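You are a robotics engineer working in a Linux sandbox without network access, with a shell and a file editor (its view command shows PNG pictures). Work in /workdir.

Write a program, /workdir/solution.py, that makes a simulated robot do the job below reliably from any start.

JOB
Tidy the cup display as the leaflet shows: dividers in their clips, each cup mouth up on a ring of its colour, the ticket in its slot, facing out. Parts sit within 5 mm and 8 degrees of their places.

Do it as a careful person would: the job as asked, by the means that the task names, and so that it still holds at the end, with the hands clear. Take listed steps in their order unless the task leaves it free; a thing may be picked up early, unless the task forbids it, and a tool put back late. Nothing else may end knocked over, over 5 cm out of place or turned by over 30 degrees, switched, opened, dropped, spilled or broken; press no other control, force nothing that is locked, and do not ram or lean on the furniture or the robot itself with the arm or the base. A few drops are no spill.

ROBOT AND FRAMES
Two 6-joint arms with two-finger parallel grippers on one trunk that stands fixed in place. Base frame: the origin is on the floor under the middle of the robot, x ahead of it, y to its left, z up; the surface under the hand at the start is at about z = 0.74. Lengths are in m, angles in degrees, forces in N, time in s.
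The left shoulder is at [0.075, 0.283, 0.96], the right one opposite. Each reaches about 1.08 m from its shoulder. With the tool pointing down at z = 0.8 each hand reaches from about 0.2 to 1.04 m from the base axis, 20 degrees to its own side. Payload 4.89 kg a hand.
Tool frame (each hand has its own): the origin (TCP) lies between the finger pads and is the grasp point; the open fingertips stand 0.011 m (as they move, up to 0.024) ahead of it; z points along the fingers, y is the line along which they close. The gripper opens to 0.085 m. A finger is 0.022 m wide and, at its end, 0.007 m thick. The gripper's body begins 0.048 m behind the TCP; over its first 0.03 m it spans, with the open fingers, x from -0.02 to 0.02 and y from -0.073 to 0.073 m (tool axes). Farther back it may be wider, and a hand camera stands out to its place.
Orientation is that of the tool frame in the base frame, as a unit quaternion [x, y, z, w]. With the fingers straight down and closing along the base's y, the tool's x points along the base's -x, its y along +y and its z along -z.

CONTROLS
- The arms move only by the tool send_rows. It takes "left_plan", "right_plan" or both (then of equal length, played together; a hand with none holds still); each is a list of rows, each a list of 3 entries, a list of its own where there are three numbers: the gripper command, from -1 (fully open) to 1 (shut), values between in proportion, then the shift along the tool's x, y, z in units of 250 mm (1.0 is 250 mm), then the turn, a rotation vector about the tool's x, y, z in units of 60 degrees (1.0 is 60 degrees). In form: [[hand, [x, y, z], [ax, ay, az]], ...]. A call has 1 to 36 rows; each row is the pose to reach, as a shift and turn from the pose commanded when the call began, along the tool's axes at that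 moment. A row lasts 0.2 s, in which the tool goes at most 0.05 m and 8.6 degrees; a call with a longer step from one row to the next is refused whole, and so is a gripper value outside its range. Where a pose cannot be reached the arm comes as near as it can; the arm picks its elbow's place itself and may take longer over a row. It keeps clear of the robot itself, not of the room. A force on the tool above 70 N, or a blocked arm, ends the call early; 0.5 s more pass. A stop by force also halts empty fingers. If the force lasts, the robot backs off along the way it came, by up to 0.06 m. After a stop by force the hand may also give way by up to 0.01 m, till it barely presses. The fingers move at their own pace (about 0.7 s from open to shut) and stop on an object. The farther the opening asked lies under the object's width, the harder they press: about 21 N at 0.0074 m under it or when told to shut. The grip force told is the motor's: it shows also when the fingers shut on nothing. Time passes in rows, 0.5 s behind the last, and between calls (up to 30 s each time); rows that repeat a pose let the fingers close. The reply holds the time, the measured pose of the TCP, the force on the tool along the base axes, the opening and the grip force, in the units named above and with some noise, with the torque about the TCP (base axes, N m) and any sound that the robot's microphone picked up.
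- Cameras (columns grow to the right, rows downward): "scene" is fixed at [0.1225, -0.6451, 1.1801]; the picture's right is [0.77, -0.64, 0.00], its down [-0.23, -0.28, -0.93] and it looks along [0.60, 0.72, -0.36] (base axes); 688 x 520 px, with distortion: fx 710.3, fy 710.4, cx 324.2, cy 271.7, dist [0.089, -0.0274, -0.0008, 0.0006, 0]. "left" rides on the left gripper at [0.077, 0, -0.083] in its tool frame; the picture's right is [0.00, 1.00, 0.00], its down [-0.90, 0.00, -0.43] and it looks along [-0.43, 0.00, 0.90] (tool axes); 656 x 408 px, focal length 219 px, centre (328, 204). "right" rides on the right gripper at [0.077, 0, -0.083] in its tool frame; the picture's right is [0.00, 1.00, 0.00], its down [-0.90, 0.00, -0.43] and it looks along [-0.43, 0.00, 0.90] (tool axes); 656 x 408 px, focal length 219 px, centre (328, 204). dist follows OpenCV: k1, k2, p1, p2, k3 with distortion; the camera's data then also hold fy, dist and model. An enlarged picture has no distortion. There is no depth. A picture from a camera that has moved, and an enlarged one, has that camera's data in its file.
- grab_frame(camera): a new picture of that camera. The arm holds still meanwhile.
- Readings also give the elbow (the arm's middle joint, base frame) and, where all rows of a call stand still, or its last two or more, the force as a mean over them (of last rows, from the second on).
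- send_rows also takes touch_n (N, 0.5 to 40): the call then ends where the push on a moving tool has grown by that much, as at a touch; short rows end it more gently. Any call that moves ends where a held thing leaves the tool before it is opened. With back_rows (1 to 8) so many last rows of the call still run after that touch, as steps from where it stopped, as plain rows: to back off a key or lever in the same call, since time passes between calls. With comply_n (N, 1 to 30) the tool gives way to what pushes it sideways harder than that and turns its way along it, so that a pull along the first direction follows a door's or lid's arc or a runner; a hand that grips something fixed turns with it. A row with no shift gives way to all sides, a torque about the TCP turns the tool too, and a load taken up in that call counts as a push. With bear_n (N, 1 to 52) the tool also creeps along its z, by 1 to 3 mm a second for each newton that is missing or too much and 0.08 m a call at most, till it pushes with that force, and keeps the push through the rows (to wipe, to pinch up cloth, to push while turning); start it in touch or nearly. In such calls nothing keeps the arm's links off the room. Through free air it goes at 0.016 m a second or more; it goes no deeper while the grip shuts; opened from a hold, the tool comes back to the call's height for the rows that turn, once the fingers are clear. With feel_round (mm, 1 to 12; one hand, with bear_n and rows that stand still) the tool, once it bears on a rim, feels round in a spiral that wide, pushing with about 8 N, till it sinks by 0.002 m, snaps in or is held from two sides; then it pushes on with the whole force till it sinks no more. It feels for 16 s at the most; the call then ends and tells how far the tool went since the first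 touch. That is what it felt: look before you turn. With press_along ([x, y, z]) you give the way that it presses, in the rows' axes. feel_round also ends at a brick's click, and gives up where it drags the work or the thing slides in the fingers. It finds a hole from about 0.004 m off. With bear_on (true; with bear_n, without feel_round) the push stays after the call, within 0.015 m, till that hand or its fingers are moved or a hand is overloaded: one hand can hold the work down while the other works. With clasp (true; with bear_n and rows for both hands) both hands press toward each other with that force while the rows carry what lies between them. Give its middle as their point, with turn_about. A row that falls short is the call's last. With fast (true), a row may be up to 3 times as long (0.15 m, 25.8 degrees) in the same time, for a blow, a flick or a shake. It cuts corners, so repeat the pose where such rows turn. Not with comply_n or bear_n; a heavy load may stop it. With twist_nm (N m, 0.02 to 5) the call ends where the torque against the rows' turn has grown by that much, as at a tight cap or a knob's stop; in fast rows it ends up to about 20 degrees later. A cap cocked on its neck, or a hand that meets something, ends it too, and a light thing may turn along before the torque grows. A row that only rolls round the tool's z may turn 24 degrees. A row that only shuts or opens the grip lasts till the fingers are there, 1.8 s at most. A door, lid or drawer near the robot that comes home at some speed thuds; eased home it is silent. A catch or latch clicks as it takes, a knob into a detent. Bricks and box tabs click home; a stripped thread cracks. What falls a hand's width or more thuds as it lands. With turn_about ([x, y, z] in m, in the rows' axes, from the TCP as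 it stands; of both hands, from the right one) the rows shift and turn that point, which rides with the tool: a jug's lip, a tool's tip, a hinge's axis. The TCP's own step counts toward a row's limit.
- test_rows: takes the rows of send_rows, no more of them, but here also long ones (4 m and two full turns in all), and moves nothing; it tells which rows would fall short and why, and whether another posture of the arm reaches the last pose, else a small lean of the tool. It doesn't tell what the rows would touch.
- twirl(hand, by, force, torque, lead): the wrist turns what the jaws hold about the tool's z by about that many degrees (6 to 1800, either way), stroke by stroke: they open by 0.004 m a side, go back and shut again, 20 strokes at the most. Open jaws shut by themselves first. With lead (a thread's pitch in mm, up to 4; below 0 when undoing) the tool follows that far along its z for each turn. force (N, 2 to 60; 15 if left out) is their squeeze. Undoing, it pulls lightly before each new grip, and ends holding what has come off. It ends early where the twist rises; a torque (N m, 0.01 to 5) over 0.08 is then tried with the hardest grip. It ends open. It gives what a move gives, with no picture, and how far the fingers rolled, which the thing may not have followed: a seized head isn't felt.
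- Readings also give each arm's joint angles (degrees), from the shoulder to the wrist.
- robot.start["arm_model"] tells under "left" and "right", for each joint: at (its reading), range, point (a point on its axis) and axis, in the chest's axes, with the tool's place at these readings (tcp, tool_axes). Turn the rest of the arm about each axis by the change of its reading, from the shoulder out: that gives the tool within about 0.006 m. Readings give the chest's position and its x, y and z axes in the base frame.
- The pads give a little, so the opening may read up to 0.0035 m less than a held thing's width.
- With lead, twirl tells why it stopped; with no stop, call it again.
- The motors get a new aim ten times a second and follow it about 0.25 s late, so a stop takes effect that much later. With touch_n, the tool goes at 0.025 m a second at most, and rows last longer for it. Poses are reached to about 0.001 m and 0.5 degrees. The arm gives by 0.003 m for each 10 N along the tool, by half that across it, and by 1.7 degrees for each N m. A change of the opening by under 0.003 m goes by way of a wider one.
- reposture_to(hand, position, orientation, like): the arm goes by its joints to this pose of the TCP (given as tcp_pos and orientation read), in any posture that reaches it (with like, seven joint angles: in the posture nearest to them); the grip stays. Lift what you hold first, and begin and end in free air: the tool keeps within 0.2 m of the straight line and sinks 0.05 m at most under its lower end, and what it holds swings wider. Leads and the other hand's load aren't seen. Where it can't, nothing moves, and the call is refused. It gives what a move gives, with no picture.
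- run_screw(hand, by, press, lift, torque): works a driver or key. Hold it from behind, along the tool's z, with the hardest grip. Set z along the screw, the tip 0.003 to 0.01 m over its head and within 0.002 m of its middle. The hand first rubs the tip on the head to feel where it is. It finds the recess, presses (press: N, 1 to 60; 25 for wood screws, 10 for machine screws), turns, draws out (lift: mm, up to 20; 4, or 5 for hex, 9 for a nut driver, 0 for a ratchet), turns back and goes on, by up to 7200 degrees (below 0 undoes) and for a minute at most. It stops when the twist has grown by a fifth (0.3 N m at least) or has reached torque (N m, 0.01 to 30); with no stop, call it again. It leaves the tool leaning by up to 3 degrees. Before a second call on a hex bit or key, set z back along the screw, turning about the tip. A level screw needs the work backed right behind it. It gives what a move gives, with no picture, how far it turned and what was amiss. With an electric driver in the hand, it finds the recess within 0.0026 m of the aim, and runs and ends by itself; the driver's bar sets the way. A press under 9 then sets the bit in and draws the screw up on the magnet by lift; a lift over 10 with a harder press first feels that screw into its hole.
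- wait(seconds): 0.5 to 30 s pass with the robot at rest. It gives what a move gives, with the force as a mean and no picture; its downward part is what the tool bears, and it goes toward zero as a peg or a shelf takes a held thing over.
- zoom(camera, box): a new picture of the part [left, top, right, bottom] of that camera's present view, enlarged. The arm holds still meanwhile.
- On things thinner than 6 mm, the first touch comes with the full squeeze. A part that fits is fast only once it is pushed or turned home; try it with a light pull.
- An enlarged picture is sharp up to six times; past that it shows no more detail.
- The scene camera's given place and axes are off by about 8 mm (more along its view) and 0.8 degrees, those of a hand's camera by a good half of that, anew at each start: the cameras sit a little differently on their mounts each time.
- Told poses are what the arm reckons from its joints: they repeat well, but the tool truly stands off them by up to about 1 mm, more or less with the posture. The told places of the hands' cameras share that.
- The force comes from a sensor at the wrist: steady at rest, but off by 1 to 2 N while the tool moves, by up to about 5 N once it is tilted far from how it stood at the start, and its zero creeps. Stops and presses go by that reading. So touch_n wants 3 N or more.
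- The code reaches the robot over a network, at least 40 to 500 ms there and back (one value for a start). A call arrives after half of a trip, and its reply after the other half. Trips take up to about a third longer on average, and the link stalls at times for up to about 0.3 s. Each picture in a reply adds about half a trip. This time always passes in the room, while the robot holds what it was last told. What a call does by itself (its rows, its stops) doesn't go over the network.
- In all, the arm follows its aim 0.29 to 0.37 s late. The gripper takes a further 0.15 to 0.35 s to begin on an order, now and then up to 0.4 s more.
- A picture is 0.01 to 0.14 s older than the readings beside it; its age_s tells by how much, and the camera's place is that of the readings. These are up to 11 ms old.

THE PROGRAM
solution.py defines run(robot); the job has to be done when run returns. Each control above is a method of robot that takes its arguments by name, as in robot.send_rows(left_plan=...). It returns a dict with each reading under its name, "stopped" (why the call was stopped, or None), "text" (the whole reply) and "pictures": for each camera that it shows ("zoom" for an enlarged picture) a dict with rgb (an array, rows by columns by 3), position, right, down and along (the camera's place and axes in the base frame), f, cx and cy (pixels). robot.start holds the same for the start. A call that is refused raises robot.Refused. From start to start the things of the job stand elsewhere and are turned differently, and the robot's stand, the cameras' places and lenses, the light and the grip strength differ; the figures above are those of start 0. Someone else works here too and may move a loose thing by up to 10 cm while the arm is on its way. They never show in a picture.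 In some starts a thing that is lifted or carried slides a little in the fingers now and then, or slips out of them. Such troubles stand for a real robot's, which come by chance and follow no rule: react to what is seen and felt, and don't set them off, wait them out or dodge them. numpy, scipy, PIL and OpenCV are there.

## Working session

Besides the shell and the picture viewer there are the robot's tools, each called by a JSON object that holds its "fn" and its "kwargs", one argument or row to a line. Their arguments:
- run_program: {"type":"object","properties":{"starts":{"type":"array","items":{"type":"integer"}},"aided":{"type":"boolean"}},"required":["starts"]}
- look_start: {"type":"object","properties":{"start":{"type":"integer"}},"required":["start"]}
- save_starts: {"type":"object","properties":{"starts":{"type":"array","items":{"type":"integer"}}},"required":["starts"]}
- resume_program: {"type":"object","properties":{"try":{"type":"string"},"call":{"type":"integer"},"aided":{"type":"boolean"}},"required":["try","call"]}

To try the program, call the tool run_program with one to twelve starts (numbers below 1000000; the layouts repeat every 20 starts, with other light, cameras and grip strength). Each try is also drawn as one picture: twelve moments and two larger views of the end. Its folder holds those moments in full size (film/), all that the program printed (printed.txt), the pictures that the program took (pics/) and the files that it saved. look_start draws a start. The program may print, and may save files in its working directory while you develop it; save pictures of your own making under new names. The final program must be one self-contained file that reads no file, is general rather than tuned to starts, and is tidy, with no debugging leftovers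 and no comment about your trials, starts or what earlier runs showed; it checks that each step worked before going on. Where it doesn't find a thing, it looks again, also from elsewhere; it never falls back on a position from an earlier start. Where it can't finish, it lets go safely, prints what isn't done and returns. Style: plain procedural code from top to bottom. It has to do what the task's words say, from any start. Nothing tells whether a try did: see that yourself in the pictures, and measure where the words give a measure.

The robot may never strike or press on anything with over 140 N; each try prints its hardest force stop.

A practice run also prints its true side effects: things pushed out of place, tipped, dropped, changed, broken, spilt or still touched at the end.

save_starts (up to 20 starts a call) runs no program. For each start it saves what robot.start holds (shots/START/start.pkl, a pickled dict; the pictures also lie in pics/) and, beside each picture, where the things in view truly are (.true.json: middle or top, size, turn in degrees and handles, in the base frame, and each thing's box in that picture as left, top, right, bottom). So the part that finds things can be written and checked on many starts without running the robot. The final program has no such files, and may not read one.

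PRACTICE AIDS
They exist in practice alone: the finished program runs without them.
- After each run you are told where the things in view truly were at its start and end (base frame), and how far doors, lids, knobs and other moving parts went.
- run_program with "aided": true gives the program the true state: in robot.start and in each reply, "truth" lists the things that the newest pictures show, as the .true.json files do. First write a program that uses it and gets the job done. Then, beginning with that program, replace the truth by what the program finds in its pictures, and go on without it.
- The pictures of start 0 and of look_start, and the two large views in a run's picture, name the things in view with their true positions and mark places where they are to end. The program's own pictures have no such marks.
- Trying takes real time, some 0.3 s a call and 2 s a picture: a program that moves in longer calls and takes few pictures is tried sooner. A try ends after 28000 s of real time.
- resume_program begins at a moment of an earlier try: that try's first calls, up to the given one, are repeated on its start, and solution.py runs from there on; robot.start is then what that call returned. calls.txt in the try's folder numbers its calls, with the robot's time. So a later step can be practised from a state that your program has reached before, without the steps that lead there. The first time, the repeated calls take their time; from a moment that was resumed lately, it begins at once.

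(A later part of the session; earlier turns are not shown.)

```bash
cd /workdir && cat src/p2_vision.py
```

```text
# ---------------------------------------------------------------- pictures

def camera(view):
    return view.tool @ CAMERA @ S.mount[view.hand]


def project(view, points):
    """The pixels of points, and how far ahead of the camera they lie."""
    pose = camera(view)
    local = (points - pose[:3, 3]) @ pose[:3, :3]
    depth = np.maximum(local[..., 2], 1e-3)
    return local[..., :2] / depth[..., None] * view.f + view.centre, depth


def pixel(image, pixels):
    rows, columns = image.shape
    return image[np.clip(pixels[..., 1] + 0.5, 0, rows - 1).astype(int),
                 np.clip(pixels[..., 0] + 0.5, 0, columns - 1).astype(int)]


def view_of(hand, picture, within=np.inf):
    """A picture as maps of light and of each colour, with the part that the robot leaves free up to that depth."""
    axes = np.array([picture["right"], picture["down"], picture["along"]]).T
    pose = tool(hand)
    pose[:3, :3] = Rotation.from_matrix(axes @ CAMERA[:3, :3].T).as_matrix()
    view = SimpleNamespace(hand=hand, tool=pose, f=picture["f"], centre=np.array([picture["cx"], picture["cy"]]) - 0.5)
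    rgb = cv2.GaussianBlur(picture["rgb"].astype(np.float32) + 1, (0, 0), 0.6)
    free = np.ones(rgb.shape[:2], np.uint8)
    balls = np.vstack([placed(pose, gripper_balls(opening(hand))[:-4]),
                       robot_balls(OTHER[hand], tool(OTHER[hand]), opening(OTHER[hand]))])
    for centre, depth, radius in zip(*project(view, balls[:, :3]), balls[:, 3]):
        if radius + 0.015 < depth < within and length(centre - view.centre) < 2.5 * view.f:
            cv2.circle(free, tuple(centre.round().astype(int).tolist()), int((radius + 0.002) / depth * view.f), 0, -1)
    beside = cv2.erode(free, np.ones((61, 61))) == 0
    black = cv2.dilate(np.uint8(beside & (rgb.max(2) < 0.25 * np.percentile(rgb, 80))), np.ones((5, 5)))
    view.free = np.pad(((free > 0) & (black == 0))[3:-3, 3:-3], 3)
    if hand not in S.white:
        plain = rgb[view.free & (rgb.min(2) > 0.7 * rgb.max(2))]
        S.white[hand] = np.median(plain[plain[:, 1] > np.median(plain[:, 1])], axis=0)
    rgb = rgb / S.white[hand]
    hue, saturation, value = cv2.split(cv2.cvtColor(rgb, cv2.COLOR_RGB2HSV))
    view.maps, view.shows = {"light": np.log(rgb.mean(2) + 0.05) * 0.6, "dark": -rgb.min(2)}, {}
    for colour, (middle, spread) in HUES.items():
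        match = np.clip((spread - abs(wrapped(hue - middle))) / 5 + 0.5, 0, 1)
        view.maps[colour] = match * saturation * value
        view.shows[colour] = np.uint8((match > 0.5) & (saturation > 0.35) & (value > 0.1))
    return view


def look(hand, target=None):
    """A new view. Given a target, the parts of the robot behind it don't count as in the way."""
    within = np.inf if target is None else (inverse(tool(hand) @ CAMERA) @ target.pose)[2, 3] - 0.005
    return view_of(hand, S.robot.grab_frame(camera=hand)["pictures"][hand], within)


def in_sight(view, points, obstacles):
    """Which points lie in the free part of the picture with none of the obstacles before them."""
    clear = pixel(view.free, project(view, points)[0])
    for solid in obstacles:
        eye = (camera(view)[:3, 3] - solid.pose[:3, 3]) @ solid.pose[:3, :3]
        rays = (points - solid.pose[:3, 3]) @ solid.pose[:3, :3] - eye + 1e-9
        near, far = (-solid.half - eye) / rays, (solid.half - eye) / rays
        enter, leave = np.minimum(near, far).max(-1), np.maximum(near, far).min(-1)
        hidden = (enter < leave) & (enter < 0.995) & (leave > 0)
        if solid.cup:
            inside = eye + np.linspace(enter[hidden], np.minimum(leave[hidden], 1), 9)[..., None] * rays[hidden]
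            hidden[hidden] = (length(inside[..., :2]) < cup_radius(inside[..., 2]) + 0.003).any(0)
        clear = clear & ~hidden
    return clear


# ---------------------------------------------------------------- fitting outlines to edges

def cup_outline(cup, eye):
    edges = []
    off_axis, cone = length(eye[:2]), cup_radius(eye[2])
    if off_axis - cone > 0.15 * length(eye):
        span = np.degrees(np.arccos(np.clip(cone / off_axis, -1, 1)))
        heights = np.linspace(-0.02, 0.022, 8)
        for side in (-1, 1):
            out = toward(heading(eye) + side * span)
            edges.append((cup.colour, np.outer(cup_radius(heights), out) + np.outer(heights, UP), UP + 0.1 * out, out))
        out = toward(heading(eye) + np.linspace(-0.75, 0.75, 10) * span)
        overhang = 0.0012 * np.clip(eye[2] / off_axis, 0, 2)
        for height, side in ((CUP_PRINT[0], -1), (CUP_PRINT[1] - overhang, 1)):
            edges.append((cup.colour, out * cup_radius(height) + height * UP, np.cross(UP, out), side * UP))
    if eye[2] - CUP_HALF > 0.35 * length(eye):
        out = toward(np.arange(0, 360, 6))
        edges.append(("light", out * (CUP_RIM - 0.0023) + (CUP_HALF - 0.0008) * UP, np.cross(UP, out), -out))
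    return edges


def plate_outline(plate, eye):
    half, axes, edges = PLATE_HALF[plate.kind], np.eye(3), []
    for (a, b), sign_a, sign_b in product(((0, 1), (0, 2), (1, 2)), (-1, 1), (-1, 1)):
        if (sign_a * eye[a] > half[a]) != (sign_b * eye[b] > half[b]):
            along, out = axes[3 - a - b], sign_a * axes[a] + sign_b * axes[b]
            shares = np.linspace(-0.85, 0.85, int(np.clip(along @ half * 800, 2, 20)))
            edges.append(("red", (out + np.outer(shares, along)) * half, along, out))
    return edges


def rings_outline():
    out = toward(np.arange(0, 360, 15))
    return [("dark", ring + out * radius, np.cross(UP, out), side * out)
            for ring in RINGS for radius, side in zip(RING_RADII, (-1, 1))]


def outline(thing, view):
    """The edges that the view should show, as (map, points, their direction, the side on which the map is lower)."""
    if thing.kind == "shelf":
        return rings_outline()
    eye = (inverse(thing.pose) @ camera(view))[:3, 3]
    return cup_outline(thing, eye) if thing.kind == "cup" else plate_outline(thing, eye)


def find_edges(view, thing, margin, obstacles):
    """Seeks the thing's outline within the margin of where it is expected.

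    Gives the outline's points in the thing's frame, for each the normal of the plane through the
    camera and the edge found, in the camera's frame, and whether an edge was there at all.
    """
    found = [np.zeros((0, 7))]
    for name, points, along, out in outline(thing, view):
        pixels, depth = project(view, carried(thing.pose, points))
        tangent = unit(project(view, carried(thing.pose, points + 1e-4 * along))[0] - pixels)
        normal = tangent[:, ::-1] * [1, -1]
        outward = project(view, carried(thing.pose, points + 1e-4 * out))[0] - pixels
        normal *= np.sign((outward * normal).sum(1))[:, None]
        span = float(np.clip(margin * view.f / np.median(depth), 2, 40))
        offsets = np.arange(-int(2 * span) - 2, int(2 * span) + 3) / 2
        spots = pixels[:, None] + normal[:, None] * offsets[:, None]
        profile = sum(ndimage.map_coordinates(view.maps[name], (spots + side * tangent[:, None]).T[::-1], order=1).T
                      for side in (-1, 0, 1)) / 3
        drop = -ndimage.gaussian_filter1d(profile, 1.2, axis=1, order=1, mode="nearest") * 2
        peaks = (drop[:, 1:-1] > drop[:, :-2]) & (drop[:, 1:-1] >= drop[:, 2:]) & pixel(view.free, spots[:, 1:-1])
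        strength = drop[:, 1:-1] * peaks
        best = (strength * np.exp(-(offsets[1:-1] / span) ** 2)).argmax(1)
        before, peak, after = (drop[np.arange(len(best)), best + k] for k in range(3))
        offset = offsets[best + 1] + np.clip((after - before) / (4 * (2 * peak - before - after) + 1e-9), -0.25, 0.25)
        ray = np.c_[(pixels + normal * offset[:, None] - view.centre) / view.f, np.ones(len(best))]
        plane = unit(np.cross(ray, np.c_[tangent, np.zeros(len(best))]))
        there = strength[np.arange(len(best)), best] > 0.02
        found.append(np.c_[points, plane, there][in_sight(view, carried(thing.pose, points), obstacles)])
    found = np.vstack(found)
    return found[:, :3], found[:, 3:6], found[:, 6] > 0


def edge_misses(view, pose, points, planes):
    """How far the points lie off their edges, in units of what a picture can tell."""
    local = carried(inverse(camera(view)) @ pose, points)
    return (local * planes).sum(1) / np.hypot(0.0004, 0.5 * local[:, 2] / view.f)


def nudge(values):
    return shift(values[:3]) @ turn(values[3:])


def fit(thing, views, play, obstacles=(), margins=(0.009, 0.005, 0.0025), frame=None):
    """Moves the thing's outline onto the edges that the views show.

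    play tells how far it may shift along and turn about the axes of the frame, which are the
    base's unless given. Returns the fitted thing, with the share of its outline that was seen.
    """
    thing = SimpleNamespace(**vars(thing))
    frame = shift(thing.pose[:3, 3]) if frame is None else frame
    start, free = inverse(frame) @ thing.pose, np.flatnonzero(play)
    scales = np.diag(play)[free]
    values = np.zeros(len(free))
    for margin in margins:
        edges = [(view, *find_edges(view, thing, margin, obstacles)) for view in views]

        def misses(trial):
            pose = frame @ nudge(trial @ scales) @ start
            return np.concatenate([edge_misses(view, pose, points[there], planes[there])
                                   for view, points, planes, there in edges] + [trial])

        for _ in range(3 if len(free) else 0):
            now = misses(values)
            slopes = np.array([(misses(values + 1e-3 * axis) - now) / 1e-3 for axis in np.eye(len(free))])
            weights = 1 / (1 + (now * 0.002 / margin) ** 2)
            weights[-len(free):] = 1
            values = values - np.linalg.solve(slopes * weights @ slopes.T, slopes * weights @ now)
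        thing.pose = frame @ nudge(values @ scales) @ start
    hits = np.concatenate([there & (abs(edge_misses(view, thing.pose, points, planes)) < 2)
                           for view, points, planes, there in edges])
    thing.expected, thing.seen = len(hits), hits.sum() / max(len(hits), 15)
    return thing


# ---------------------------------------------------------------- finding the shelf

def plan_map(view, image, spots):
    """What an image shows at spots of the room, and whether they are in the free part of it."""
    pixels = project(view, spots)[0]
    return pixel(image, pixels), pixel(view.free, pixels)


def tally(views, masks, spots):
    """For each spot, the sum of what the masks show there, and in how many views it falls on their free part."""
    counts = np.zeros((2,) + spots.shape[:-1], np.float32)
    for view, mask in zip(views, masks):
        shown, free = plan_map(view, mask, spots)
        counts += shown * free, free
    return counts


def search_shelf(view):
    """The shelf by its nine rings, but for which side is its front. None if they don't show."""
    cell = 0.002
    spots = grid(np.arange(0.2, 1.15, cell), np.arange(-0.6, 0.6, cell), [S.table + FLOOR])[:, :, 0]
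    radius = length(grid(np.arange(-15, 16), np.arange(-15, 16))) * cell
    ring = np.float32(np.exp(-((radius - np.mean(RING_RADII)) / 0.003) ** 2))
    shade, free = plan_map(view, view.maps["dark"], spots)
    likeness = np.pad(cv2.matchTemplate(shade, ring, cv2.TM_CCOEFF_NORMED), 15) * free
    likeness = cv2.dilate(likeness, np.ones((3, 3))) * 0.8 + 0.2 * likeness
    best = (0.72, None)
    for yaw in range(-45, 45, 2):
        steps = np.round(carried(about("z", yaw), RINGS)[:, :2] / cell).astype(int)
        total = sum(np.roll(likeness, -step, (0, 1)) for step in steps) / len(RINGS)
        if total.max() > best[0]:
            best = (total.max(), shift(spots[np.unravel_index(total.argmax(), total.shape)]) @ about("z", yaw))
    if best[1] is None:
        return None
    shelf = SimpleNamespace(kind="shelf", pose=best[1], likeness=best[0])
    return fit(shelf, [view], [0.01, 0.01, 0, 0, 0, 3], margins=(0.006, 0.003))


def face_shelf(views):
    """Turns the shelf's frame by quarters till the ticket's dark holder lies at its front."""
    sides = S.shelf.pose @ about("z", np.arange(4) * 90)
    holder = grid([SLOT_X - 0.003, SLOT_X + 0.003], np.linspace(-0.03, 0.03, 9), [SLOT_DEPTH]).reshape(-1, 3)
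    darkness, free = tally(views, [view.maps["dark"] + 1 for view in views], carried(sides, holder)).sum(-1)
    S.shelf.pose = sides[(darkness / (free + 1e-9)).argmax()]


def ring_colours(views):
    circle = toward(np.arange(0, 360, 10)) * np.mean(RING_RADII)
    spots = carried(S.shelf.pose, RINGS[:, None] + circle)
    amounts = [tally(views, [view.maps[colour] for view in views], spots)[0].sum(1) for colour in CUP_COLOURS]
    return [CUP_COLOURS[index] for index in np.argmax(amounts, axis=0)]


def calibrate(views):
    """Finds how the two cameras sit on their mounts, together with the shelf's pose."""
    start, values = S.shelf.pose, np.zeros(16)
    scales = np.array([0.01, 0.01, 0.005, 3] + 2 * [0.005, 0.005, 0.008, 0.7, 0.7, 0.7])

    def adopt(trial):
        real = trial * scales
        S.shelf.pose = start @ shift(real[:3]) @ about("z", real[3])
        S.mount = {"left": nudge(real[4:10]), "right": nudge(real[10:])}

    def misses(trial, edges):
        adopt(trial)
        return np.concatenate([edge_misses(view, S.shelf.pose, points[there], planes[there])
                               for view, points, planes, there in edges] + [trial])

    for margin in (0.01, 0.008, 0.005, 0.003, 0.002):
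        edges = [(view, *find_edges(view, S.shelf, margin, ())) for view in views]
        values = least_squares(misses, values, args=(edges,), loss="soft_l1", f_scale=margin * 300, max_nfev=12).x
        adopt(values)
    S.table = S.shelf.pose[2, 3] - FLOOR
    return np.median(abs(misses(values, edges)))


def shelf_solids():
    return [solid_box(S.shelf.pose, low, high) for low, high in SHELF_PARTS]


# ---------------------------------------------------------------- finding the leaflet

def find_leaflet(views):
    """The leaning plane behind the shelf on which the pictures of all views agree, as a frame at its foot."""
    lights = [view.maps["light"] for view in views]
    prints = [cv2.GaussianBlur(light, (0, 0), 2) - cv2.GaussianBlur(light, (0, 0), 6) for light in lights]
    x, y = S.shelf.pose[:2, 3]
    sheet = grid([0], np.arange(-0.42, 0.42, 0.005), np.arange(0.08, LEAFLET_LENGTH, 0.005))[0]

    def frame(values):
        return shift([values[0] / 100, y, S.table]) @ about("z", values[1]) @ about("y", values[2])

    def agreement(values):
        spots = carried(frame(values), sheet)
        shades, free = np.array([plan_map(view, image, spots) for view, image in zip(views, prints)]).swapaxes(0, 1)
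        shades = np.clip(shades, -0.05, 0.05) * free
        columns = (shades.sum(0) ** 2 - (shades ** 2).sum(0)).sum(1) / ((free.sum(0) ** 2).sum(1) + 50)
        return np.convolve(columns, np.ones(round(LEAFLET_WIDTH / 0.005)), "same")

    foot = max(np.arange(x * 100 + 10, x * 100 + 40, 0.7), key=lambda foot: agreement([foot, 0, 30]).max())
    simplex = np.array([foot, 0, 30]) + np.vstack([np.zeros(3), np.diag([0.5, 2, 2])])
    values = minimize(lambda trial: -agreement(trial).max(), simplex[0], method="Nelder-Mead",
                      options={"initial_simplex": simplex, "maxfev": 60}).x
    middle = sheet[agreement(values).argmax(), 0, 1]
    return frame(values) @ shift([0, middle, 0])


# ---------------------------------------------------------------- finding the dividers and the ticket

def search_rack(kind, views, obstacles):
    """Thin red plates of this kind that stand in the rack, the best first."""
    cell, half = 0.002, PLATE_HALF[kind]
    top = S.table + RACK_FLOOR + 2 * half[2]
    spots = grid(np.arange(0.3, 1.05, cell), np.arange(-0.7, 0.7, cell), [top - 0.006, top + 0.008])
    shown, free = tally(views, [cv2.dilate(view.shows["red"], np.ones((3, 3))) for view in views], spots)
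    red = np.float32(0.5 ** (free - shown) * (free > 1))
    reach = int(half[0] / cell) + 10
    offsets = grid(np.arange(-reach, reach + 1), np.arange(-reach, reach + 1), [0])[:, :, 0] * cell
    best, best_yaw, plates = np.zeros(spots.shape[:2]), np.zeros(spots.shape[:2]), []
    for yaw in range(-90, 90, 3):
        along, across = abs(offsets @ toward(yaw)), abs(offsets @ toward(yaw + 90))
        line = (along < half[0]) & (across < 0.0015)
        flanks = (along < half[0]) & (abs(across - 0.011) < 0.0015)
        ends = (abs(along - half[0] - 0.01) < 0.007) & (across < 0.0015)
        kernel = line / line.sum() - flanks / flanks.sum() - 0.5 * ends / ends.sum()
        score = cv2.filter2D(red[..., 0], -1, kernel) - cv2.filter2D(red[..., 1], -1, line / line.sum())
        best, best_yaw = np.maximum(best, score), np.where(score > best, yaw, best_yaw)
    while best.max() > 0.2 and len(plates) < 3:
        index = np.unravel_index(best.argmax(), best.shape)
        pose = shift([*spots[index][0, :2], top - half[2]]) @ about("z", best_yaw[index])
        plates.append(SimpleNamespace(kind=kind, pose=pose, read=kind == "divider"))
        local = abs(carried(inverse(pose), spots[:, :, 0]))
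        best[(local[..., 0] < 2 * half[0]) & (local[..., 1] < 0.025)] = 0
    return [fit(plate, views, [0.01, 0.01, 0.0001, 0.5, 0.1, 3],
                obstacles + rack_under(plate) + [solid_of(other) for other in plates if other is not plate])
            for plate in plates]


def rack_under(plate):
    half = PLATE_HALF[plate.kind]
    foot = shift([*plate.pose[:2, 3], S.table]) @ about("z", heading(plate.pose[:3, 0]))
    return [solid_box(foot, [-half[0] - beyond, -wide, 0], [half[0] + beyond, wide, high])
            for beyond, wide, high in ((0.002, 0.0048, 0.026), (0.02, 0.024, RACK_FLOOR))]


def unexplained_red(view, known):
    """The red of a view with the print filled in, and the part of the view that no cup or known plate covers."""
    red = ndimage.binary_fill_holes(view.shows["red"])
    cups, plates = sum(view.shows[colour] for colour in CUP_COLOURS), np.zeros(red.shape, np.uint8)
    for thing in known:
        if thing.kind == "cup":
            cover, points = cups, thing_balls(thing)[:, :3] * 1.15
        else:
            cover, points = plates, grid([-1, 1], [-1, 1], [-1, 1]).reshape(-1, 3) * (PLATE_HALF[thing.kind] + 0.002)
        corners, depth = project(view, carried(thing.pose, points))
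        if depth.min() > 0.03:
            cv2.fillConvexPoly(cover, cv2.convexHull(np.int32(corners)), 1)
    telling = view.free & (plates == 0) & (red | (cups == 0))
    return red & telling, telling


def plate_likeness(kind, poses, views, masks):
    """How well plates at the poses explain the red: 1 if it is all over their faces and nowhere round them."""
    half, face = PLATE_HALF[kind], grid(np.linspace(-1, 1, 7), [0], np.linspace(-1, 1, 4)).reshape(-1, 3)
    border = face[abs(face).max(1) > 0.99]
    along = np.cross(np.trunc(border), [0, 1, 0])
    sums = np.zeros((2, 2, len(poses)))
    for view, (red, telling) in zip(views, masks):
        eye = np.einsum("ni,nij->nj", camera(view)[:3, 3] - poses[:, :3, 3], poses[:, :3, :3])
        outward = unit(np.cross(eye[:, None] * np.sign(eye[:, None, 1:2]), along))
        parts = (face * (half - 0.004), abs(unit(eye)[:, 1])), (border * half + 0.007 * outward, 0.7)
        for part, (points, weight) in enumerate(parts):
            pixels = project(view, carried(poses, points))[0]
            counts = np.array([pixel(red, pixels), pixel(telling, pixels)]).sum(-1)
            sums[part] += counts * weight * (0.3 / length(eye)) ** 2
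    return sums[0, 0] / (sums[0, 1] + 3) - (sums[1, 0] + 1) / (sums[1, 1] + 3)


def search_fallen(kind, views, known, near=None):
    """A plate of this kind in any pose besides the known things, or None. It may be known to lie near a point."""
    masks = [unexplained_red(view, known) for view in views]
    heights = S.table + np.arange(0.004, 0.1, 0.017)
    spots = grid(np.arange(0.25, 1.1, 0.012), np.arange(-0.6, 0.6, 0.012), heights).reshape(-1, 3)
    if near is not None:
        spots = spots[length(spots - near) < 0.035]
    shown, free = (tally(views, images, spots)[0] for images in zip(*masks))
    share = shown / (free + 1) * (np.min([distance_to(solid, spots) for solid in S.fixed], axis=0) > 0.005)
    turns = (about("z", np.arange(0, 180, 15))[:, None] @ about("x", [0, 45, 70, 90, 110, 135])).reshape(-1, 4, 4)
    poses = shift(S.chance.choice(spots[share >= 0.6 * share.max()], 9000)) @ S.chance.choice(turns, 9000)
    for spread in np.geomspace(1, 0.1, 9):
        scores = plate_likeness(kind, poses, views, masks)
        best = poses[np.argsort(-scores)[:30]]
        steps = S.chance.normal(size=(30, 30, 6)) * spread * np.repeat([0.008, 0.7 / length(PLATE_HALF[kind])], 3)
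        poses = np.concatenate([best, (best @ shift(steps[..., :3]) @ turn(steps[..., 3:])).reshape(-1, 4, 4)])
    obstacles = shelf_solids() + S.racks + [solid_of(thing) for thing in known]
    plate = settle_plate(SimpleNamespace(kind=kind, pose=best[0], read=False), views, obstacles)
    return plate if scores.max() > 0.45 and plate.seen > 0.6 else None


def fit_plate(plate, views, obstacles, play=(0.005, 0.005, 0.005, 5, 5, 5)):
    return fit(plate, views, play, obstacles, margins=(0.006, 0.004, 0.0025), frame=plate.pose)


def settle_plate(plate, views, obstacles):
    """Fits a plate in any pose, and takes it as flat on its floor if it very nearly is."""
    free = fit_plate(plate, views, obstacles)
    spot, axes, half = free.pose[:3, 3], free.pose[:3, :3], PLATE_HALF[plate.kind]
    height = floor_under([spot])[0] + half[1]
    if abs(spot[2] - height) + abs(axes[2]) @ (half * [1, 0, 1]) > 0.004:
        return free
    free.pose = shift([*spot[:2], height]) @ about("z", heading(axes[:, 0])) @ about("x", 90 * np.sign(axes[2, 1]))
    return fit_plate(free, views, obstacles, [0.003, 0, 0.003, 0, 2, 0])


def read_print(plate, views, obstacles):
    """Turns the plate's frame so that z points to its top and y out of a printed face, if the views show that.

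    A divider has a border along its foot, the ticket a line of letters under its top.
    """
    (x, y, _), (height, clear) = PLATE_HALF[plate.kind], PRINT_LINE[plate.kind]
    poses = plate.pose @ turn([[0, 0, 0], [0, 180, 0], [0, 0, 180], [180, 0, 0]])
    line = grid(np.arange(-0.8 * x, 0.8 * x, 0.001), [y], height + np.array([-0.0015, 0, 0.0015]))[:, 0]
    points = carried(poses[:, None], line)
    sums = np.zeros((2, len(poses)))
    for view in views:
        rays, shade = camera(view)[:3, 3] - poses[:, :3, 3], plan_map(view, view.maps["light"], points)[0]
        sharpness = np.maximum((unit(rays) * poses[:, :3, 1]).sum(1), 0) * (0.22 / length(rays)) ** 2
        weights = in_sight(view, points, obstacles) * sharpness[:, None, None] ** 2
        marks = np.minimum(abs(shade - ndimage.median_filter(shade, (1, 13, 1))), 0.06)
        sums += (marks * weights).mean((1, 2)), weights.mean((1, 2))
    contrast = sums[0] / (sums[1] + 0.02)
    best = contrast.argmax()
    if contrast[best] > max(clear, 2 * contrast[best ^ 1]):
        plate.pose, plate.read = poses[best], True


# ---------------------------------------------------------------- finding the cups

def resting_poses(floor):
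    """A cup upright, upside down, and lying every way round, over the origin."""
    lying = raised(about("z", np.arange(0, 360, 20)) @ about("y", CUP_LYING[0]), CUP_LYING[1])
    return raised(np.concatenate([raised(about("y", [0, 180]), CUP_HALF), lying]), floor)


def cup_likeness(colour, poses, views):
    """How well cups at the poses explain the colour: 1 if it is all over their walls and nowhere beside."""
    out = toward(np.arange(0, 360, 36))
    wall = np.vstack([out * cup_radius(z) + z * UP for z in (-0.019, 0.002, 0.022)])
    normals = np.vstack([out] * 3)
    halo = wall + 0.007 * normals
    ends = np.vstack([out[::2] * 0.65 * cup_radius(z) + z * UP for z in (-0.034, 0.034)])
    points = carried(poses, np.vstack([wall, halo, ends]))
    sums = np.zeros((2, 2, len(poses)))
    for view in views:
        eye = np.einsum("ni,nij->nj", camera(view)[:3, 3] - poses[:, :3, 3], poses[:, :3, :3])
        facing = unit(eye) @ (normals - 0.1 * UP).T
        weights = np.c_[np.maximum(facing, 0), 0.5 * (abs(facing) < 0.4), unit(eye)[:, 2:] * np.sign(ends[:, 2]) > -0.1]
        pixels = project(view, points)[0]
        others = sum(view.shows[name] for name in HUES if name != colour)
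        weights = weights * pixel(view.free & (others < 0.5), pixels) * (0.3 / length(eye))[:, None] ** 2
        shown = pixel(view.shows[colour], pixels) * weights
        for part, columns in enumerate((slice(len(wall)), slice(len(wall), None))):
            sums[part] += shown[:, columns].sum(1), weights[:, columns].sum(1)
    return sums[0, 0] / (sums[0, 1] + 3) - sums[1, 0] / (sums[1, 1] + 3)


def floor_under(spots):
    local = carried(inverse(S.shelf.pose), np.asarray(spots))
    low, high = SHELF_PARTS[0]
    return S.table + FLOOR * ((local[..., :2] > low[:2]) & (local[..., :2] < high[:2])).all(-1)


def fit_cup(cup, views, obstacles=(), **options):
    """Fits a cup that rests as it did before."""
    upright = abs(cup.pose[2, 2]) > 0.95
    return fit(cup, views, [0.01, 0.01, 0, 0, 0, 0 if upright else 15], obstacles, **options)


def settle_cup(cup, views, obstacles):
    """Fits a cup in any pose, and takes it as at rest on its floor if it very nearly is."""
    cup = fit_cup(cup, views, obstacles, margins=(0.012, 0.008))
    free = fit(cup, views, [0.01, 0.01, 0.005, 10, 10, 10], obstacles)
    x, y, z = free.pose[:3, 3]
    rests = resting_poses(floor_under([[x, y, z]])[0])[:3]
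    rests = shift([x, y, 0]) @ about("z", heading(free.pose[:3, 2])) @ rests
    rest = rests[abs(tilt(rests) - tilt(free.pose)).argmin()]
    if abs(tilt(rest) - tilt(free.pose)) > 7 or abs(rest[2, 3] - z) > 0.004:
        free.pose = shift([x, y, z]) @ about("z", heading(free.pose[:3, 2])) @ about("y", tilt(free.pose))
        return free
    free.pose = rest
    return fit_cup(free, views, obstacles, margins=(0.004, 0.0025))


def search_cups(colour, views, count, known):
    """Up to count cups of this colour besides the known things."""
    spots = grid(np.arange(0.25, 1.12, 0.009), np.arange(-0.6, 0.7, 0.009), [S.table + 0.022]).reshape(-1, 3)
    blobs = [cv2.dilate(cv2.erode(view.shows[colour], np.ones((3, 3))), np.ones((9, 9))) for view in views]
    shown, free = tally(views, blobs, spots)
    spots = spots[shown > 0.25 * free + 0.3]
    poses = (shift(np.c_[spots[:, :2], floor_under(spots)])[:, None] @ resting_poses(0)).reshape(-1, 4, 4)
    batches = np.array_split(poses, len(poses) // 4000 + 1)
    scores = np.concatenate([cup_likeness(colour, batch, views) for batch in batches])
    cups = []
    obstacles = shelf_solids() + [solid_of(thing) for thing in known]
    for thing in known:
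        scores[distance_to(solid_of(thing), poses[:, :3, 3]) < 0.012] = 0
    while len(cups) < count and scores.max(initial=0) > 0.25:
        near = length(poses[:, :3, 3] - poses[scores.argmax(), :3, 3]) < 0.04
        best = poses[scores.argmax()]
        askew = poses[(scores * near * (abs(poses[:, :3, 2] @ best[:3, 2]) < 0.6)).argmax()]
        flipped = poses[(scores * near * (poses[:, :3, 2] @ best[:3, 2] < -0.85)).argmax()]
        fits = [settle_cup(SimpleNamespace(kind="cup", colour=colour, pose=pose), views, obstacles)
                for pose in (best, askew, flipped)]
        cup = max(fits, key=lambda cup: cup.seen + cup_likeness(colour, cup.pose[None], views)[0])
        scores[near] = 0
        if cup.seen > 0.45 and all(length(cup.pose[:3, 3] - other.pose[:3, 3]) > 0.03 for other in cups):
            cups.append(cup)
    return cups
```

```bash
cd /workdir && cat src/p3_plan.py
```

```text
# ---------------------------------------------------------------- getting about

def all_but(thing):
    return [other for other in S.things if other is not thing]


def solids(left_out=None):
    """All that the robot has to keep clear of, the table first."""
    table = solid_box(np.eye(4), [0.1, -2, 0], [2, 2, S.table])
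    shelf = shelf_solids() if S.shelf else []
    return [table] + S.fixed + S.racks + shelf + [solid_of(thing) for thing in all_but(left_out)]


def line_over(hand, goal, vias, winding):
    start, end = tool_values(tool(hand)), tool_values(goal)
    end[5] = start[5] + wrapped(end[5] - start[5]) + 360 * winding
    corners = np.array([start[:2], *vias, end[:2]])
    marks = np.r_[0, np.cumsum(length(np.diff(corners, axis=0)) + 1e-6)]
    count = int(max(marks[-1] / 0.025, length((end - start)[3:]) / 7)) + 2
    values = np.linspace(start, end, count)
    for axis in (0, 1):
        values[:, axis] = np.interp(np.linspace(0, marks[-1], count), marks, corners[:, axis])
    return tool_pose(values)


def line_of_joints(hand, goal):
    start, end = posture(hand, np.array([tool(hand), goal]))[0]
    return tool_at(hand, np.linspace(start, end, int(abs(end - start).sum() / 6) + 2))


def route(hand, poses, load, obstacles):
    """The line of poses raised just enough to pass over the obstacles, with its cost. None if that can't be done."""
    if abs(np.diff(posture(hand, poses)[0][:, 5])).max() > 90:
        return None
    lifts = np.arange(0, 0.34, 0.015)
    ladder = raised(poses[:, None], lifts)
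    balls = robot_balls(hand, ladder, max(opening(hand), S.width[hand]))
    if load is not None:
        balls = np.concatenate([balls, placed(ladder, load)], -2)
    blocked = clearance(balls, obstacles, 0.02) < 0.016
    if blocked[:, -1].any():
        return None
    needed = (blocked * (lifts + 0.015)).max(1)
    tops = ndimage.maximum_filter1d(needed, 3)
    order = np.arange(len(poses))
    tops = (tops - 0.02 * abs(order[:, None] - order)).max(1)
    poses = raised(poses, tops)
    apart = gap_between_arms(hand, np.array([tool(hand), *poses]), tool(OTHER[hand]))
    if not reaches(hand, poses, -4)[1:].all() or apart.min() < min(0.01, apart[0] - 0.002):
        return None
    return len(poses) * 0.025 + tops.sum() * 0.4, poses


def best_route(hand, goal, load=None, left_out=None):
    obstacles = solids(left_out)
    middle = (tool(hand)[:2, 3] + goal[:2, 3]) / 2
    detours = [[middle + offset] for offset in ([-0.12, 0], [-0.24, 0], [0, 0.15], [0, -0.15], [0.12, 0])]
    best = None
    for vias in [[]] + detours:
        for winding in (0, 1, -1):
            found = route(hand, line_over(hand, goal, vias, winding), load, obstacles)
            if found and (best is None or found[0] < best[0]):
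                best = found
        if best and best[1][:, 2, 3].max() < max(tool(hand)[2, 3], goal[2, 3]) + 0.1:
            break
    best = best or route(hand, line_of_joints(hand, goal), load, obstacles)
    return best[1] if best else None


def free_route(hand, goal, load=None, left_out=None):
    path = best_route(hand, goal, load, left_out)
    if path is None:
        raise Trouble(f"the {hand} hand has no free way")
    return path


def travel(hand, goal):
    """Takes the empty hand over all that stands in between to the goal."""
    path = free_route(hand, goal)
    if path[0][2, 3] > tool(hand)[2, 3] + 0.002:
        move(hand, path[0])
    move(hand, *path[1:], path[-1], goal, step=0.045)


def parking(hand):
    return tool_pose([0.42, 0.5 * SIDE[hand], S.table + 0.27, 0, 0, 0])


def park(hand):
    if length((tool(hand) - parking(hand))[:3, 3]) > 0.02:
        travel(hand, parking(hand))


def park_both():
    for hand in sorted(SIDE, key=lambda hand: best_route(hand, parking(hand)) is None):
        park(hand)


def roomy(hand, poses):
    """Which poses the hand can go to with room to spare, also for the other hand to set down what it holds."""
    good = reaches(hand, poses, 3) & (gap_between_arms(hand, poses, tool(OTHER[hand])) > 0.03)
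    if S.holding:
        good &= gap_between_arms(hand, poses, S.holding.goal @ S.holding.hold) > 0.035
    return good & (clearance(robot_balls(hand, poses, S.width[hand]), solids()) > 0.02)


def viewpoints(hand, target, distances):
    """The free poses whose camera has the target clear of the fingers, and from which side each sees it."""
    spin, lean_x, lean_y, aside, distance = grid(np.arange(-180, 180, 30), [-22, 0, 22], [-25, 0, 22],
                                                 [-0.8, -0.4, 0, 0.4, 0.8], distances).reshape(-1, 5).T
    sight = unit(np.c_[np.full_like(aside, -0.14), aside, np.ones_like(aside)])
    poses = shift(target) @ about("z", spin) @ TOOL_DOWN @ about("x", lean_x) @ about("y", lean_y)
    poses = poses @ shift(-CAMERA[:3, 3] - sight * distance[:, None])
    poses = poses[roomy(hand, poses)]
    return poses, unit((poses @ CAMERA)[:, :3, 3] - target)


def aim_camera(hand, target, sides, distance=0.24):
    """Brings the hand's camera to see the target from as near to one of the sides as it can. False if it can't."""
    poses, seen_from = viewpoints(hand, target, [distance, 1.25 * distance])
    astray = np.degrees(np.arccos(np.clip(seen_from @ unit(np.array(sides, float)).T, -1, 1))).min(1)
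    rolls = abs(posture(hand, poses)[0][:, 5] - posture(hand, tool(hand))[0][5])
    cost = astray + 0.1 * rolls + 0.15 * tilt(poses @ TOOL_DOWN) + 60 * length((poses @ CAMERA)[:, :3, 3] - target)
    for pose in poses[np.argsort(cost)[:5]]:
        if best_route(hand, pose) is not None:
            travel(hand, pose)
            return True
    return False


def look_at(hand, target, sides, distance=0.24):
    if not aim_camera(hand, target, sides, distance):
        raise Trouble(f"the {hand} hand can't get a view")
    return look(hand)


# ---------------------------------------------------------------- choosing grasps

def rim_grips():
    """Ways to pinch a cup's wall at the rim, one finger inside. Even the hardest squeeze does no harm there."""
    grips, depth = [], 0.021
    for lean, flip in product((0, -10, 10, -20, 20), (0, 180)):
        sin, cos = np.sin(np.radians(lean)), np.cos(np.radians(lean))
        span = FINGER_WIDTH / 2 * (1 / cos + cos) + depth * abs(sin)
        inward = span ** 2 / (16 * CUP_RIM)
        aside = (depth - FINGER_WIDTH / 2 * abs(sin) / cos) * sin / 2
        wall = shift([0, cup_radius(CUP_HALF) - inward, CUP_HALF]) @ about("x", -CUP_SLOPE) @ TOOL_DOWN
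        pose = wall @ shift([-aside, 0, 0]) @ about("y", lean) @ shift((depth - finger_tip(0)) * UP) @ about("z", flip)
        grips.append(SimpleNamespace(pose=pose, cost=abs(lean) * 0.1, open=0.02, shut=0, span=0))
    return grips


def body_grips(leans):
    """Ways to hold a cup gently across its body, with the tool leaning so far from its mouth."""
    grips = []
    for (depth, gap, cost), lean in product(((0.013, 0.067, 0), (0.008, 0.059, 2)), (*leans, *np.negative(leans))):
        width = 2 * cup_radius(0.002 + FINGER_WIDTH / 2 / np.sin(np.radians(abs(lean))))
        pose = shift(0.002 * UP) @ TOOL_DOWN @ about("y", lean) @ shift((depth - finger_tip(width)) * UP)
        grips.append(SimpleNamespace(pose=pose, cost=cost + abs(abs(lean) - 60) * 0.03, open=gap, span=width))
    return grips


def end_grips():
    """Ways to hold a lying cup gently by its mouth and its foot, for where there is no room beside it."""
    span = 2 * CUP_HALF
    return [SimpleNamespace(pose=about("z", roll) @ about("y", 90) @ about("z", flip) @ shift(-finger_tip(span) * UP),
                            cost=3 + 0.03 * abs(roll), open=span + 0.01, span=span)
            for roll, flip in product((0, -15, 15, -30, 30, -45, 45), (90, -90))]


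def plate_grips(kind, shares=(0,)):
    """Ways to pinch a plate's top edge, at these shares of the way from its middle to its ends."""
    height, width = {"divider": (0.035, 0.022), "ticket": (0.027, 0.014)}[kind]
    leans = {"divider": (0, -10, 10, -20, 20, -28, 28), "ticket": (0, -10, 10, -20, 20)}[kind]
    return [SimpleNamespace(pose=shift([share * PLATE_HALF[kind][0], 0, height]) @ TOOL_DOWN @ about("y", lean),
                            cost=abs(lean) * 0.08 + 5 * abs(share), open=width, shut=0, span=0)
            for share, lean in product(shares, leans)]


def ease(hand, poses, width, obstacles):
    """How good each pose is to come down to and go up from; -inf where that can't be done."""
    scores = np.full(len(poses), -np.inf)
    good = np.flatnonzero(reaches(hand, poses) & reaches(hand, raised(poses, 0.07)))
    balls = robot_balls(hand, raised(poses[good, None], np.array([0, 0.015, 0.035, 0.06])), width)
    gaps = clearance(balls, obstacles[1:], 0.012).min(1)
    above = (balls[..., 2] - balls[..., 3]).min((1, 2)) > S.table + 0.004
    apart = gap_between_arms(hand, raised(poses[good], 0.07), parking(OTHER[hand]))
    cramped = sum(~reaches(hand, raised(poses[good], 0.07), spare) for spare in (5, 12)) + (apart < 0.12)
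    merit = 2.5 * np.log(np.maximum(gaps, 1e-4) / 0.012) - 0.6 * cramped
    scores[good] = np.where(above & (gaps > 0.0015) & (apart > 0.04), merit, -np.inf)
    return scores


def roll_of(hand, poses):
    return posture(hand, poses)[0][..., 5]


def strain(hand, poses):
    """How far the poses are from the hand's easy way of pointing down."""
    return (tilt(poses @ TOOL_DOWN) / 60) ** 2 + 0.004 * abs(roll_of(hand, poses))


def new_plan(thing, hand, grip, score=0):
    """origin is where the thing can be put back, final whether the goal is its place, prop the other hand's part."""
    return SimpleNamespace(thing=thing, hand=hand, grip=grip, hold=grip.pose, score=score,
                           goal=None, origin=None, final=False, prop=None)


def best_transfer(thing, grips, goals, costs=0):
    """The best hand, hold and goal to take the thing to one of the goal poses. None if there is none.

    After troubles in a row the choice is shaken, so that the same way isn't tried for ever.
    """
    obstacles = solids(thing)
    spins = about("z", np.arange(0, 360, 10 if thing.kind == "cup" and abs(thing.pose[2, 2]) > 0.95 else 180))
    best = None
    for hand, grip in product(SIDE, grips):
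        holds = spins @ grip.pose
        shake = S.setbacks * S.chance.random(len(holds))
        picks = ease(hand, thing.pose @ holds, grip.open, obstacles) - grip.cost - shake
        if picks.max() <= (best.score if best else -np.inf):
            continue
        ends = goals @ (holds if thing.kind == "ticket" else holds[:1])[:, None]
        puts, rolls = np.array([ease(hand, poses, grip.open, obstacles) for poses in ends]), roll_of(hand, ends)
        turns = abs(roll_of(hand, thing.pose @ holds)[:, None] - rolls)
        scores = picks[:, None] + puts - costs - 0.006 * turns - 0.002 * abs(rolls)
        pick, put = np.unravel_index(scores.argmax(), scores.shape)
        if scores.max() > (best.score if best else -np.inf):
            goal = ends[min(pick, len(ends) - 1), put] @ inverse(holds[pick])
            best = new_plan(thing, hand, grip, scores.max())
            best.hold, best.goal, best.final = holds[pick], goal, True
    return best


def spun(poses, step):
    """The poses turned every way about the vertical through each."""
    poses = np.reshape(poses, (-1, 1, 4, 4))
    spots = shift(poses[..., :3, 3])
    return (spots @ about("z", np.arange(0, 360, step)) @ inverse(spots) @ poses).reshape(-1, 4, 4)


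def free_spots(cup, hands, goal):
    """Spots on the table with room all round that the hands reach, and what each costs in way."""
    spots = grid(np.arange(*S.area[0], 0.025), np.arange(*S.area[1], 0.025), [S.table + CUP_HALF]).reshape(-1, 3)
    room = np.min([distance_to(solid, spots) for solid in solids(cup)[1:]], axis=0)
    way = length(spots - cup.pose[:3, 3]) + 0.6 * length(spots - goal[:3, 3])
    costs = 6 * way + 40 * np.maximum(0.1 - room, 0)
    handy = np.any([reaches(hand, raised(shift(spots) @ TOOL_DOWN, 0.1), 10) for hand in hands], axis=0)
    costs[(room < 0.055) | ~handy] = np.inf
    chosen = []
    for index in np.argsort(costs):
        if costs[index] < np.inf and len(chosen) < 10 and (length(spots[chosen] - spots[index]) > 0.07).all():
            chosen.append(index)
    return shift(spots[chosen] * [1, 1, 0]), costs[chosen]


def ease_of_any(hands, goals, grips, cup):
    obstacles = solids(cup)
    return np.max([ease(hand, goals @ grip.pose, grip.open, obstacles) for hand, grip in product(hands, grips)], axis=0)


def plan_cup(cup, goal):
    """The next move of a cup: onto its ring if it can, else to where a hand that reaches the ring gets it."""
    goals = spun(goal, 10)
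    plan = best_transfer(cup, rim_grips(), goals) if cup.pose[2, 2] > 0.95 else None
    if plan:
        return plan
    hands = [hand for hand in SIDE if ease_of_any([hand], goals, rim_grips(), cup).max() > -np.inf]
    return plan_aside(cup, hands, goal)


def plan_aside(cup, hands, goal):
    """A move of a cup to a free spot that the hands reach: upright if it can, else lying."""
    upright = cup.pose[2, 2] > 0.95
    spots, costs = free_spots(cup, hands, goal)
    if not len(spots):
        return None
    standing, _, lying = (spun(spots @ rest, 30) for rest in resting_poses(S.table)[:3])
    costs = np.repeat(costs, 12)
    leans = [lean for lean in (60, 53, 67, 46, 74, 82, 90, 100, 112, 124, 136) if abs(lean - tilt(cup.pose)) < 65]
    grips = rim_grips() if upright else body_grips(leans)
    plan = best_transfer(cup, grips, standing, costs + 4)
    if not plan and not upright:
        next_time = ease_of_any(SIDE, lying, body_grips([46]), cup)
        plan = best_transfer(cup, grips + end_grips(), lying, costs + 12 - next_time)
    if plan:
        plan.final = False
    return plan


# ---------------------------------------------------------------- choosing how to pick up a fallen plate

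def edge_spots(plate, shares):
    """Frames along a plate's edges, z inward and y out of its upper face, each with the way to the far edge."""
    x, _, z = PLATE_HALF[plate.kind]
    upper = about("z", 0 if plate.pose[2, 1] > 0 else 180)
    return [(upper @ about("y", angle) @ shift([share * (reach - 0.013), 0, half]) @ TOOL_DOWN, 2 * half)
            for angle, half, reach in ((0, z, x), (90, x, z), (180, z, x), (270, x, z)) for share in shares]


def edge_grip(plate, spot, across, slant, width, fingers, cost):
    """The tool at a slant to the plate, its lower pad just short of the edge. The far edge is the hinge for lifting."""
    lower = shift([0, -PLATE_HALF[plate.kind][1], 0])
    fingers = fingers @ shift(-finger_tip(width) * UP)
    pose = spot @ lower @ about("x", slant) @ shift([0, width / 2 - 0.0025, 0]) @ fingers
    return SimpleNamespace(pose=pose, hold=spot @ fingers, hinge=spot @ lower @ shift(across * UP), slant=slant,
                           cost=cost, open=width, shut=0, span=0)


def scoop_grips(plate):
    """Ways to pinch an edge that has room for a finger under it."""
    grips = []
    for slant, depth, skew in product((0, 20, 35, 50), (0.018, 0.012, 0.008), (0, -25, 25)):
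        sunk = (depth + FINGER_WIDTH / 2 * np.sin(np.radians(abs(skew)))) * np.sin(np.radians(slant))
        width = 0.0025 + (0.008 + sunk) / np.cos(np.radians(slant))
        cost = 0.03 * slant + 0.02 * abs(skew) + 0.035 / depth
        for (spot, across), flip in product(edge_spots(plate, (0, -0.5, 0.5, -1, 1)), (0, 180)):
            fingers = about("y", skew) @ shift(depth * UP) @ about("z", flip)
            grips.append(edge_grip(plate, spot, across, slant, width, fingers, cost + 6 * length(spot[:3, 3])))
    return grips


def prop_grips(plate):
    """Ways to tip up a divider that lies flat: one fingertip presses on it and draws its edge against the other pad."""
    grips = []
    for (spot, across), width, flip in product(edge_spots(plate, (0, -0.3, 0.3, -0.6, 0.6)), (0.08, 0.064), (0, 180)):
        if across < 0.1:
            cost = 20 * abs(spot[0, 3]) + 100 * (0.08 - width)
            grips.append(edge_grip(plate, spot, across, 88.5, width, shift(-0.0011 * UP) @ about("z", flip), cost))
    return grips


def clamp_grips(plate):
    """Ways to hold the lying ticket by two opposite edges that leave room for the other hand at its top."""
    grips = []
    for (spot, across), lean, depth in product(edge_spots(plate, (-1, 0, 1)), (0, -20, 20), (0.0014, 0.006)):
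        if (across > 0.05) == (abs(spot[0, 3] * spot[2, 3]) < 1e-6):
            ahead = finger_tip(across) + FINGER_WIDTH / 2 * np.tan(np.radians(abs(lean)))
            pose = spot @ shift([0, -depth, across / 2]) @ about("x", 90) @ about("y", lean) @ shift(-ahead * UP)
            cost = 0.05 * abs(lean) - 150 * depth - 40 * across + 6
            grips.append(SimpleNamespace(pose=pose, hold=pose, hinge=spot, slant=0, cost=cost,
                                         open=across + 0.009, shut=across - 0.009, span=0))
    return grips


def swung(grip, angles):
    """How a plate moves, in its own frame, as the gripped edge goes up by the angles."""
    return grip.hinge @ about("x", angles) @ inverse(grip.hinge)


def rated(plate, grips, hand):
    """The grips that the hand can come to along its fingers' line, as plans, the best first."""
    plans, obstacles = [], solids(plate)
    for width in {grip.open for grip in grips}:
        alike = [grip for grip in grips if grip.open == width]
        poses = plate.pose @ np.array([grip.pose for grip in alike])
        ways = poses[:, None] @ shift(np.outer([0, -0.012, -0.03, -0.06], UP))
        ways = np.concatenate([ways, raised(ways[:, -1:], 0.04), raised(ways[:, :1], 0.2)], 1)
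        good = np.flatnonzero(reaches(hand, ways, 4).all(1))
        gaps = clearance(robot_balls(hand, ways[good], width), obstacles, 0.012).min(1)
        for index, gap in zip(good[gaps > -0.001], gaps[gaps > -0.001]):
            grip, pose = alike[index], poses[index]
            score = 1.5 * np.log(gap + 0.002) - grip.cost - strain(hand, pose) - S.setbacks * S.chance.random()
            plans.append(new_plan(plate, hand, grip, score))
    return sorted(plans, key=lambda plan: -plan.score)


def plan_propped(plate, prop, angle):
    """How the other hand picks up a divider that is propped up by the angle. None if there is no way."""
    pose, flat = plate.pose @ swung(prop.grip, angle), plate.pose
    there = pose @ prop.hold @ np.array([np.eye(4), BACK])
    balls = robot_balls(prop.hand, there[0], prop.grip.open)
    if not reaches(prop.hand, there, 4).all() or clearance(balls, solids(plate)) < 0.001:
        return None
    plate.pose = pose
    plans = rated(plate, scoop_grips(plate), OTHER[prop.hand])
    plate.pose = flat
    for plan in plans[:150]:
        pick = pose @ plan.hold
        apart = gap_between_arms(plan.hand, pick @ shift(-0.06 * UP), there).min()
        if min(apart, gap_between(robot_balls(plan.hand, pick, plan.grip.open), balls)) > 0.02:
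            plan.score, plan.prop, plan.prop_angle = plan.score + prop.score + 4, prop, angle
            return plan
    return None


def plan_pickup(plate):
    """The best plan to pick up a plate as it lies, or None."""
    grips = scoop_grips(plate) + (clamp_grips(plate) if plate.kind == "ticket" else [])
    plans = [plan for hand in SIDE for plan in rated(plate, grips, hand)[:1]]
    if plate.kind == "divider" and plate.pose[2, 3] < floor_under(plate.pose[None, :3, 3])[0] + 0.016:
        props = [prop for hand in SIDE for prop in rated(plate, prop_grips(plate), hand)[:14]]
        plans += [plan_propped(plate, prop, 30) or plan_propped(plate, prop, 22) or plan_propped(plate, prop, 15)
                  for prop in props]
    return max(filter(None, plans), key=lambda plan: plan.score, default=None)


def held_out(plan):
    """The poses in free air between the arms in which a hand can hold out its plate, and what each costs."""
    heights, leans = S.table + np.array([0.28, 0.38]), np.arange(-90, 91, 22.5)
    values = grid([0.46, 0.58], [-0.12, 0, 0.12], heights, leans, leans, np.arange(0, 360, 30)).reshape(-1, 6)
    tools = tool_pose(values) @ shift(-inverse(plan.hold)[:3, 3])
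    tools = tools[reaches(plan.hand, tools, 12) & (tilt(tools @ TOOL_DOWN) < 95)]
    tools = tools[clearance(robot_balls(plan.hand, tools, plan.grip.open), solids(plan.thing)) > 0.04]
    return tools @ inverse(plan.hold), strain(plan.hand, tools)


def ease_of_hold(plan, goals):
    """Aims the plan at the goal that suits its hold best, and tells how well. It takes a pinch at the plate's top."""
    if plan.grip.shut or abs(plan.hold[0, 3]) > 0.053 or tilt(plan.hold @ TOOL_DOWN) > 45:
        return -np.inf
    ends = goals @ plan.hold
    scores = ease(plan.hand, ends, plan.grip.open, solids(plan.thing)) - 0.002 * abs(roll_of(plan.hand, ends))
    plan.goal = goals[scores.argmax()]
    return scores.max()


def handover_grips(kind):
    """Ways to pinch any edge of a plate in free air."""
    longer = shift((PLATE_HALF[kind] @ [1, 0, -1]) * UP)
    edges = [(about("y", angle), (0, -0.4, 0.4)) for angle in (0, 180)]
    edges += [(about("y", angle) @ longer, [0]) for angle in (90, -90)]
    return [SimpleNamespace(**vars(grip) | {"pose": edge @ grip.pose @ about("z", flip)})
            for edge, shares in edges for grip in plate_grips(kind, shares) for flip in (0, 180)]


def plan_handover(plan, goals):
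    """Plans for the other hand to take the held plate, by its top if it can, each with a pose. The best come first."""
    plate, giver, taker = plan.thing, plan.hand, OTHER[plan.hand]
    poses, costs = held_out(plan)
    leaves = reaches(giver, poses @ plan.hold @ BACK, 8)
    poses, costs = poses[leaves], costs[leaves]
    fingers = placed(plan.hold, gripper_balls(plan.grip.open))
    options = []
    for grip in handover_grips(plate.kind):
        ways = grip.pose @ np.array([np.eye(4), shift(-0.04 * UP), BACK])
        if gap_between(placed(ways, gripper_balls(grip.open)), fingers).min() < 0.008:
            continue
        taking = new_plan(plate, taker, grip)
        merit = max(ease_of_hold(taking, goals), -12) - grip.cost
        good = np.flatnonzero(reaches(taker, poses[:, None] @ ways, 12).all(1))
        picks = poses[good] @ grip.pose
        scores = merit - costs[good] - strain(taker, picks)
        gives = poses[good] @ plan.hold
        room = np.min([gap_between(arm_balls(taker, picks), arm_balls(giver, gives)) - 0.03,
                       gap_between_arms(taker, picks @ BACK, gives), gap_between_arms(giver, gives @ BACK, picks),
                       clearance(robot_balls(taker, picks @ BACK, grip.open), solids(plate))], axis=0)
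        options += [(scores[k], taking, poses[good[k]]) for k in np.argsort(-scores) if room[k] > 0.025][:3]
    return [option[1:] for option in sorted(options, key=lambda option: -option[0])]
```

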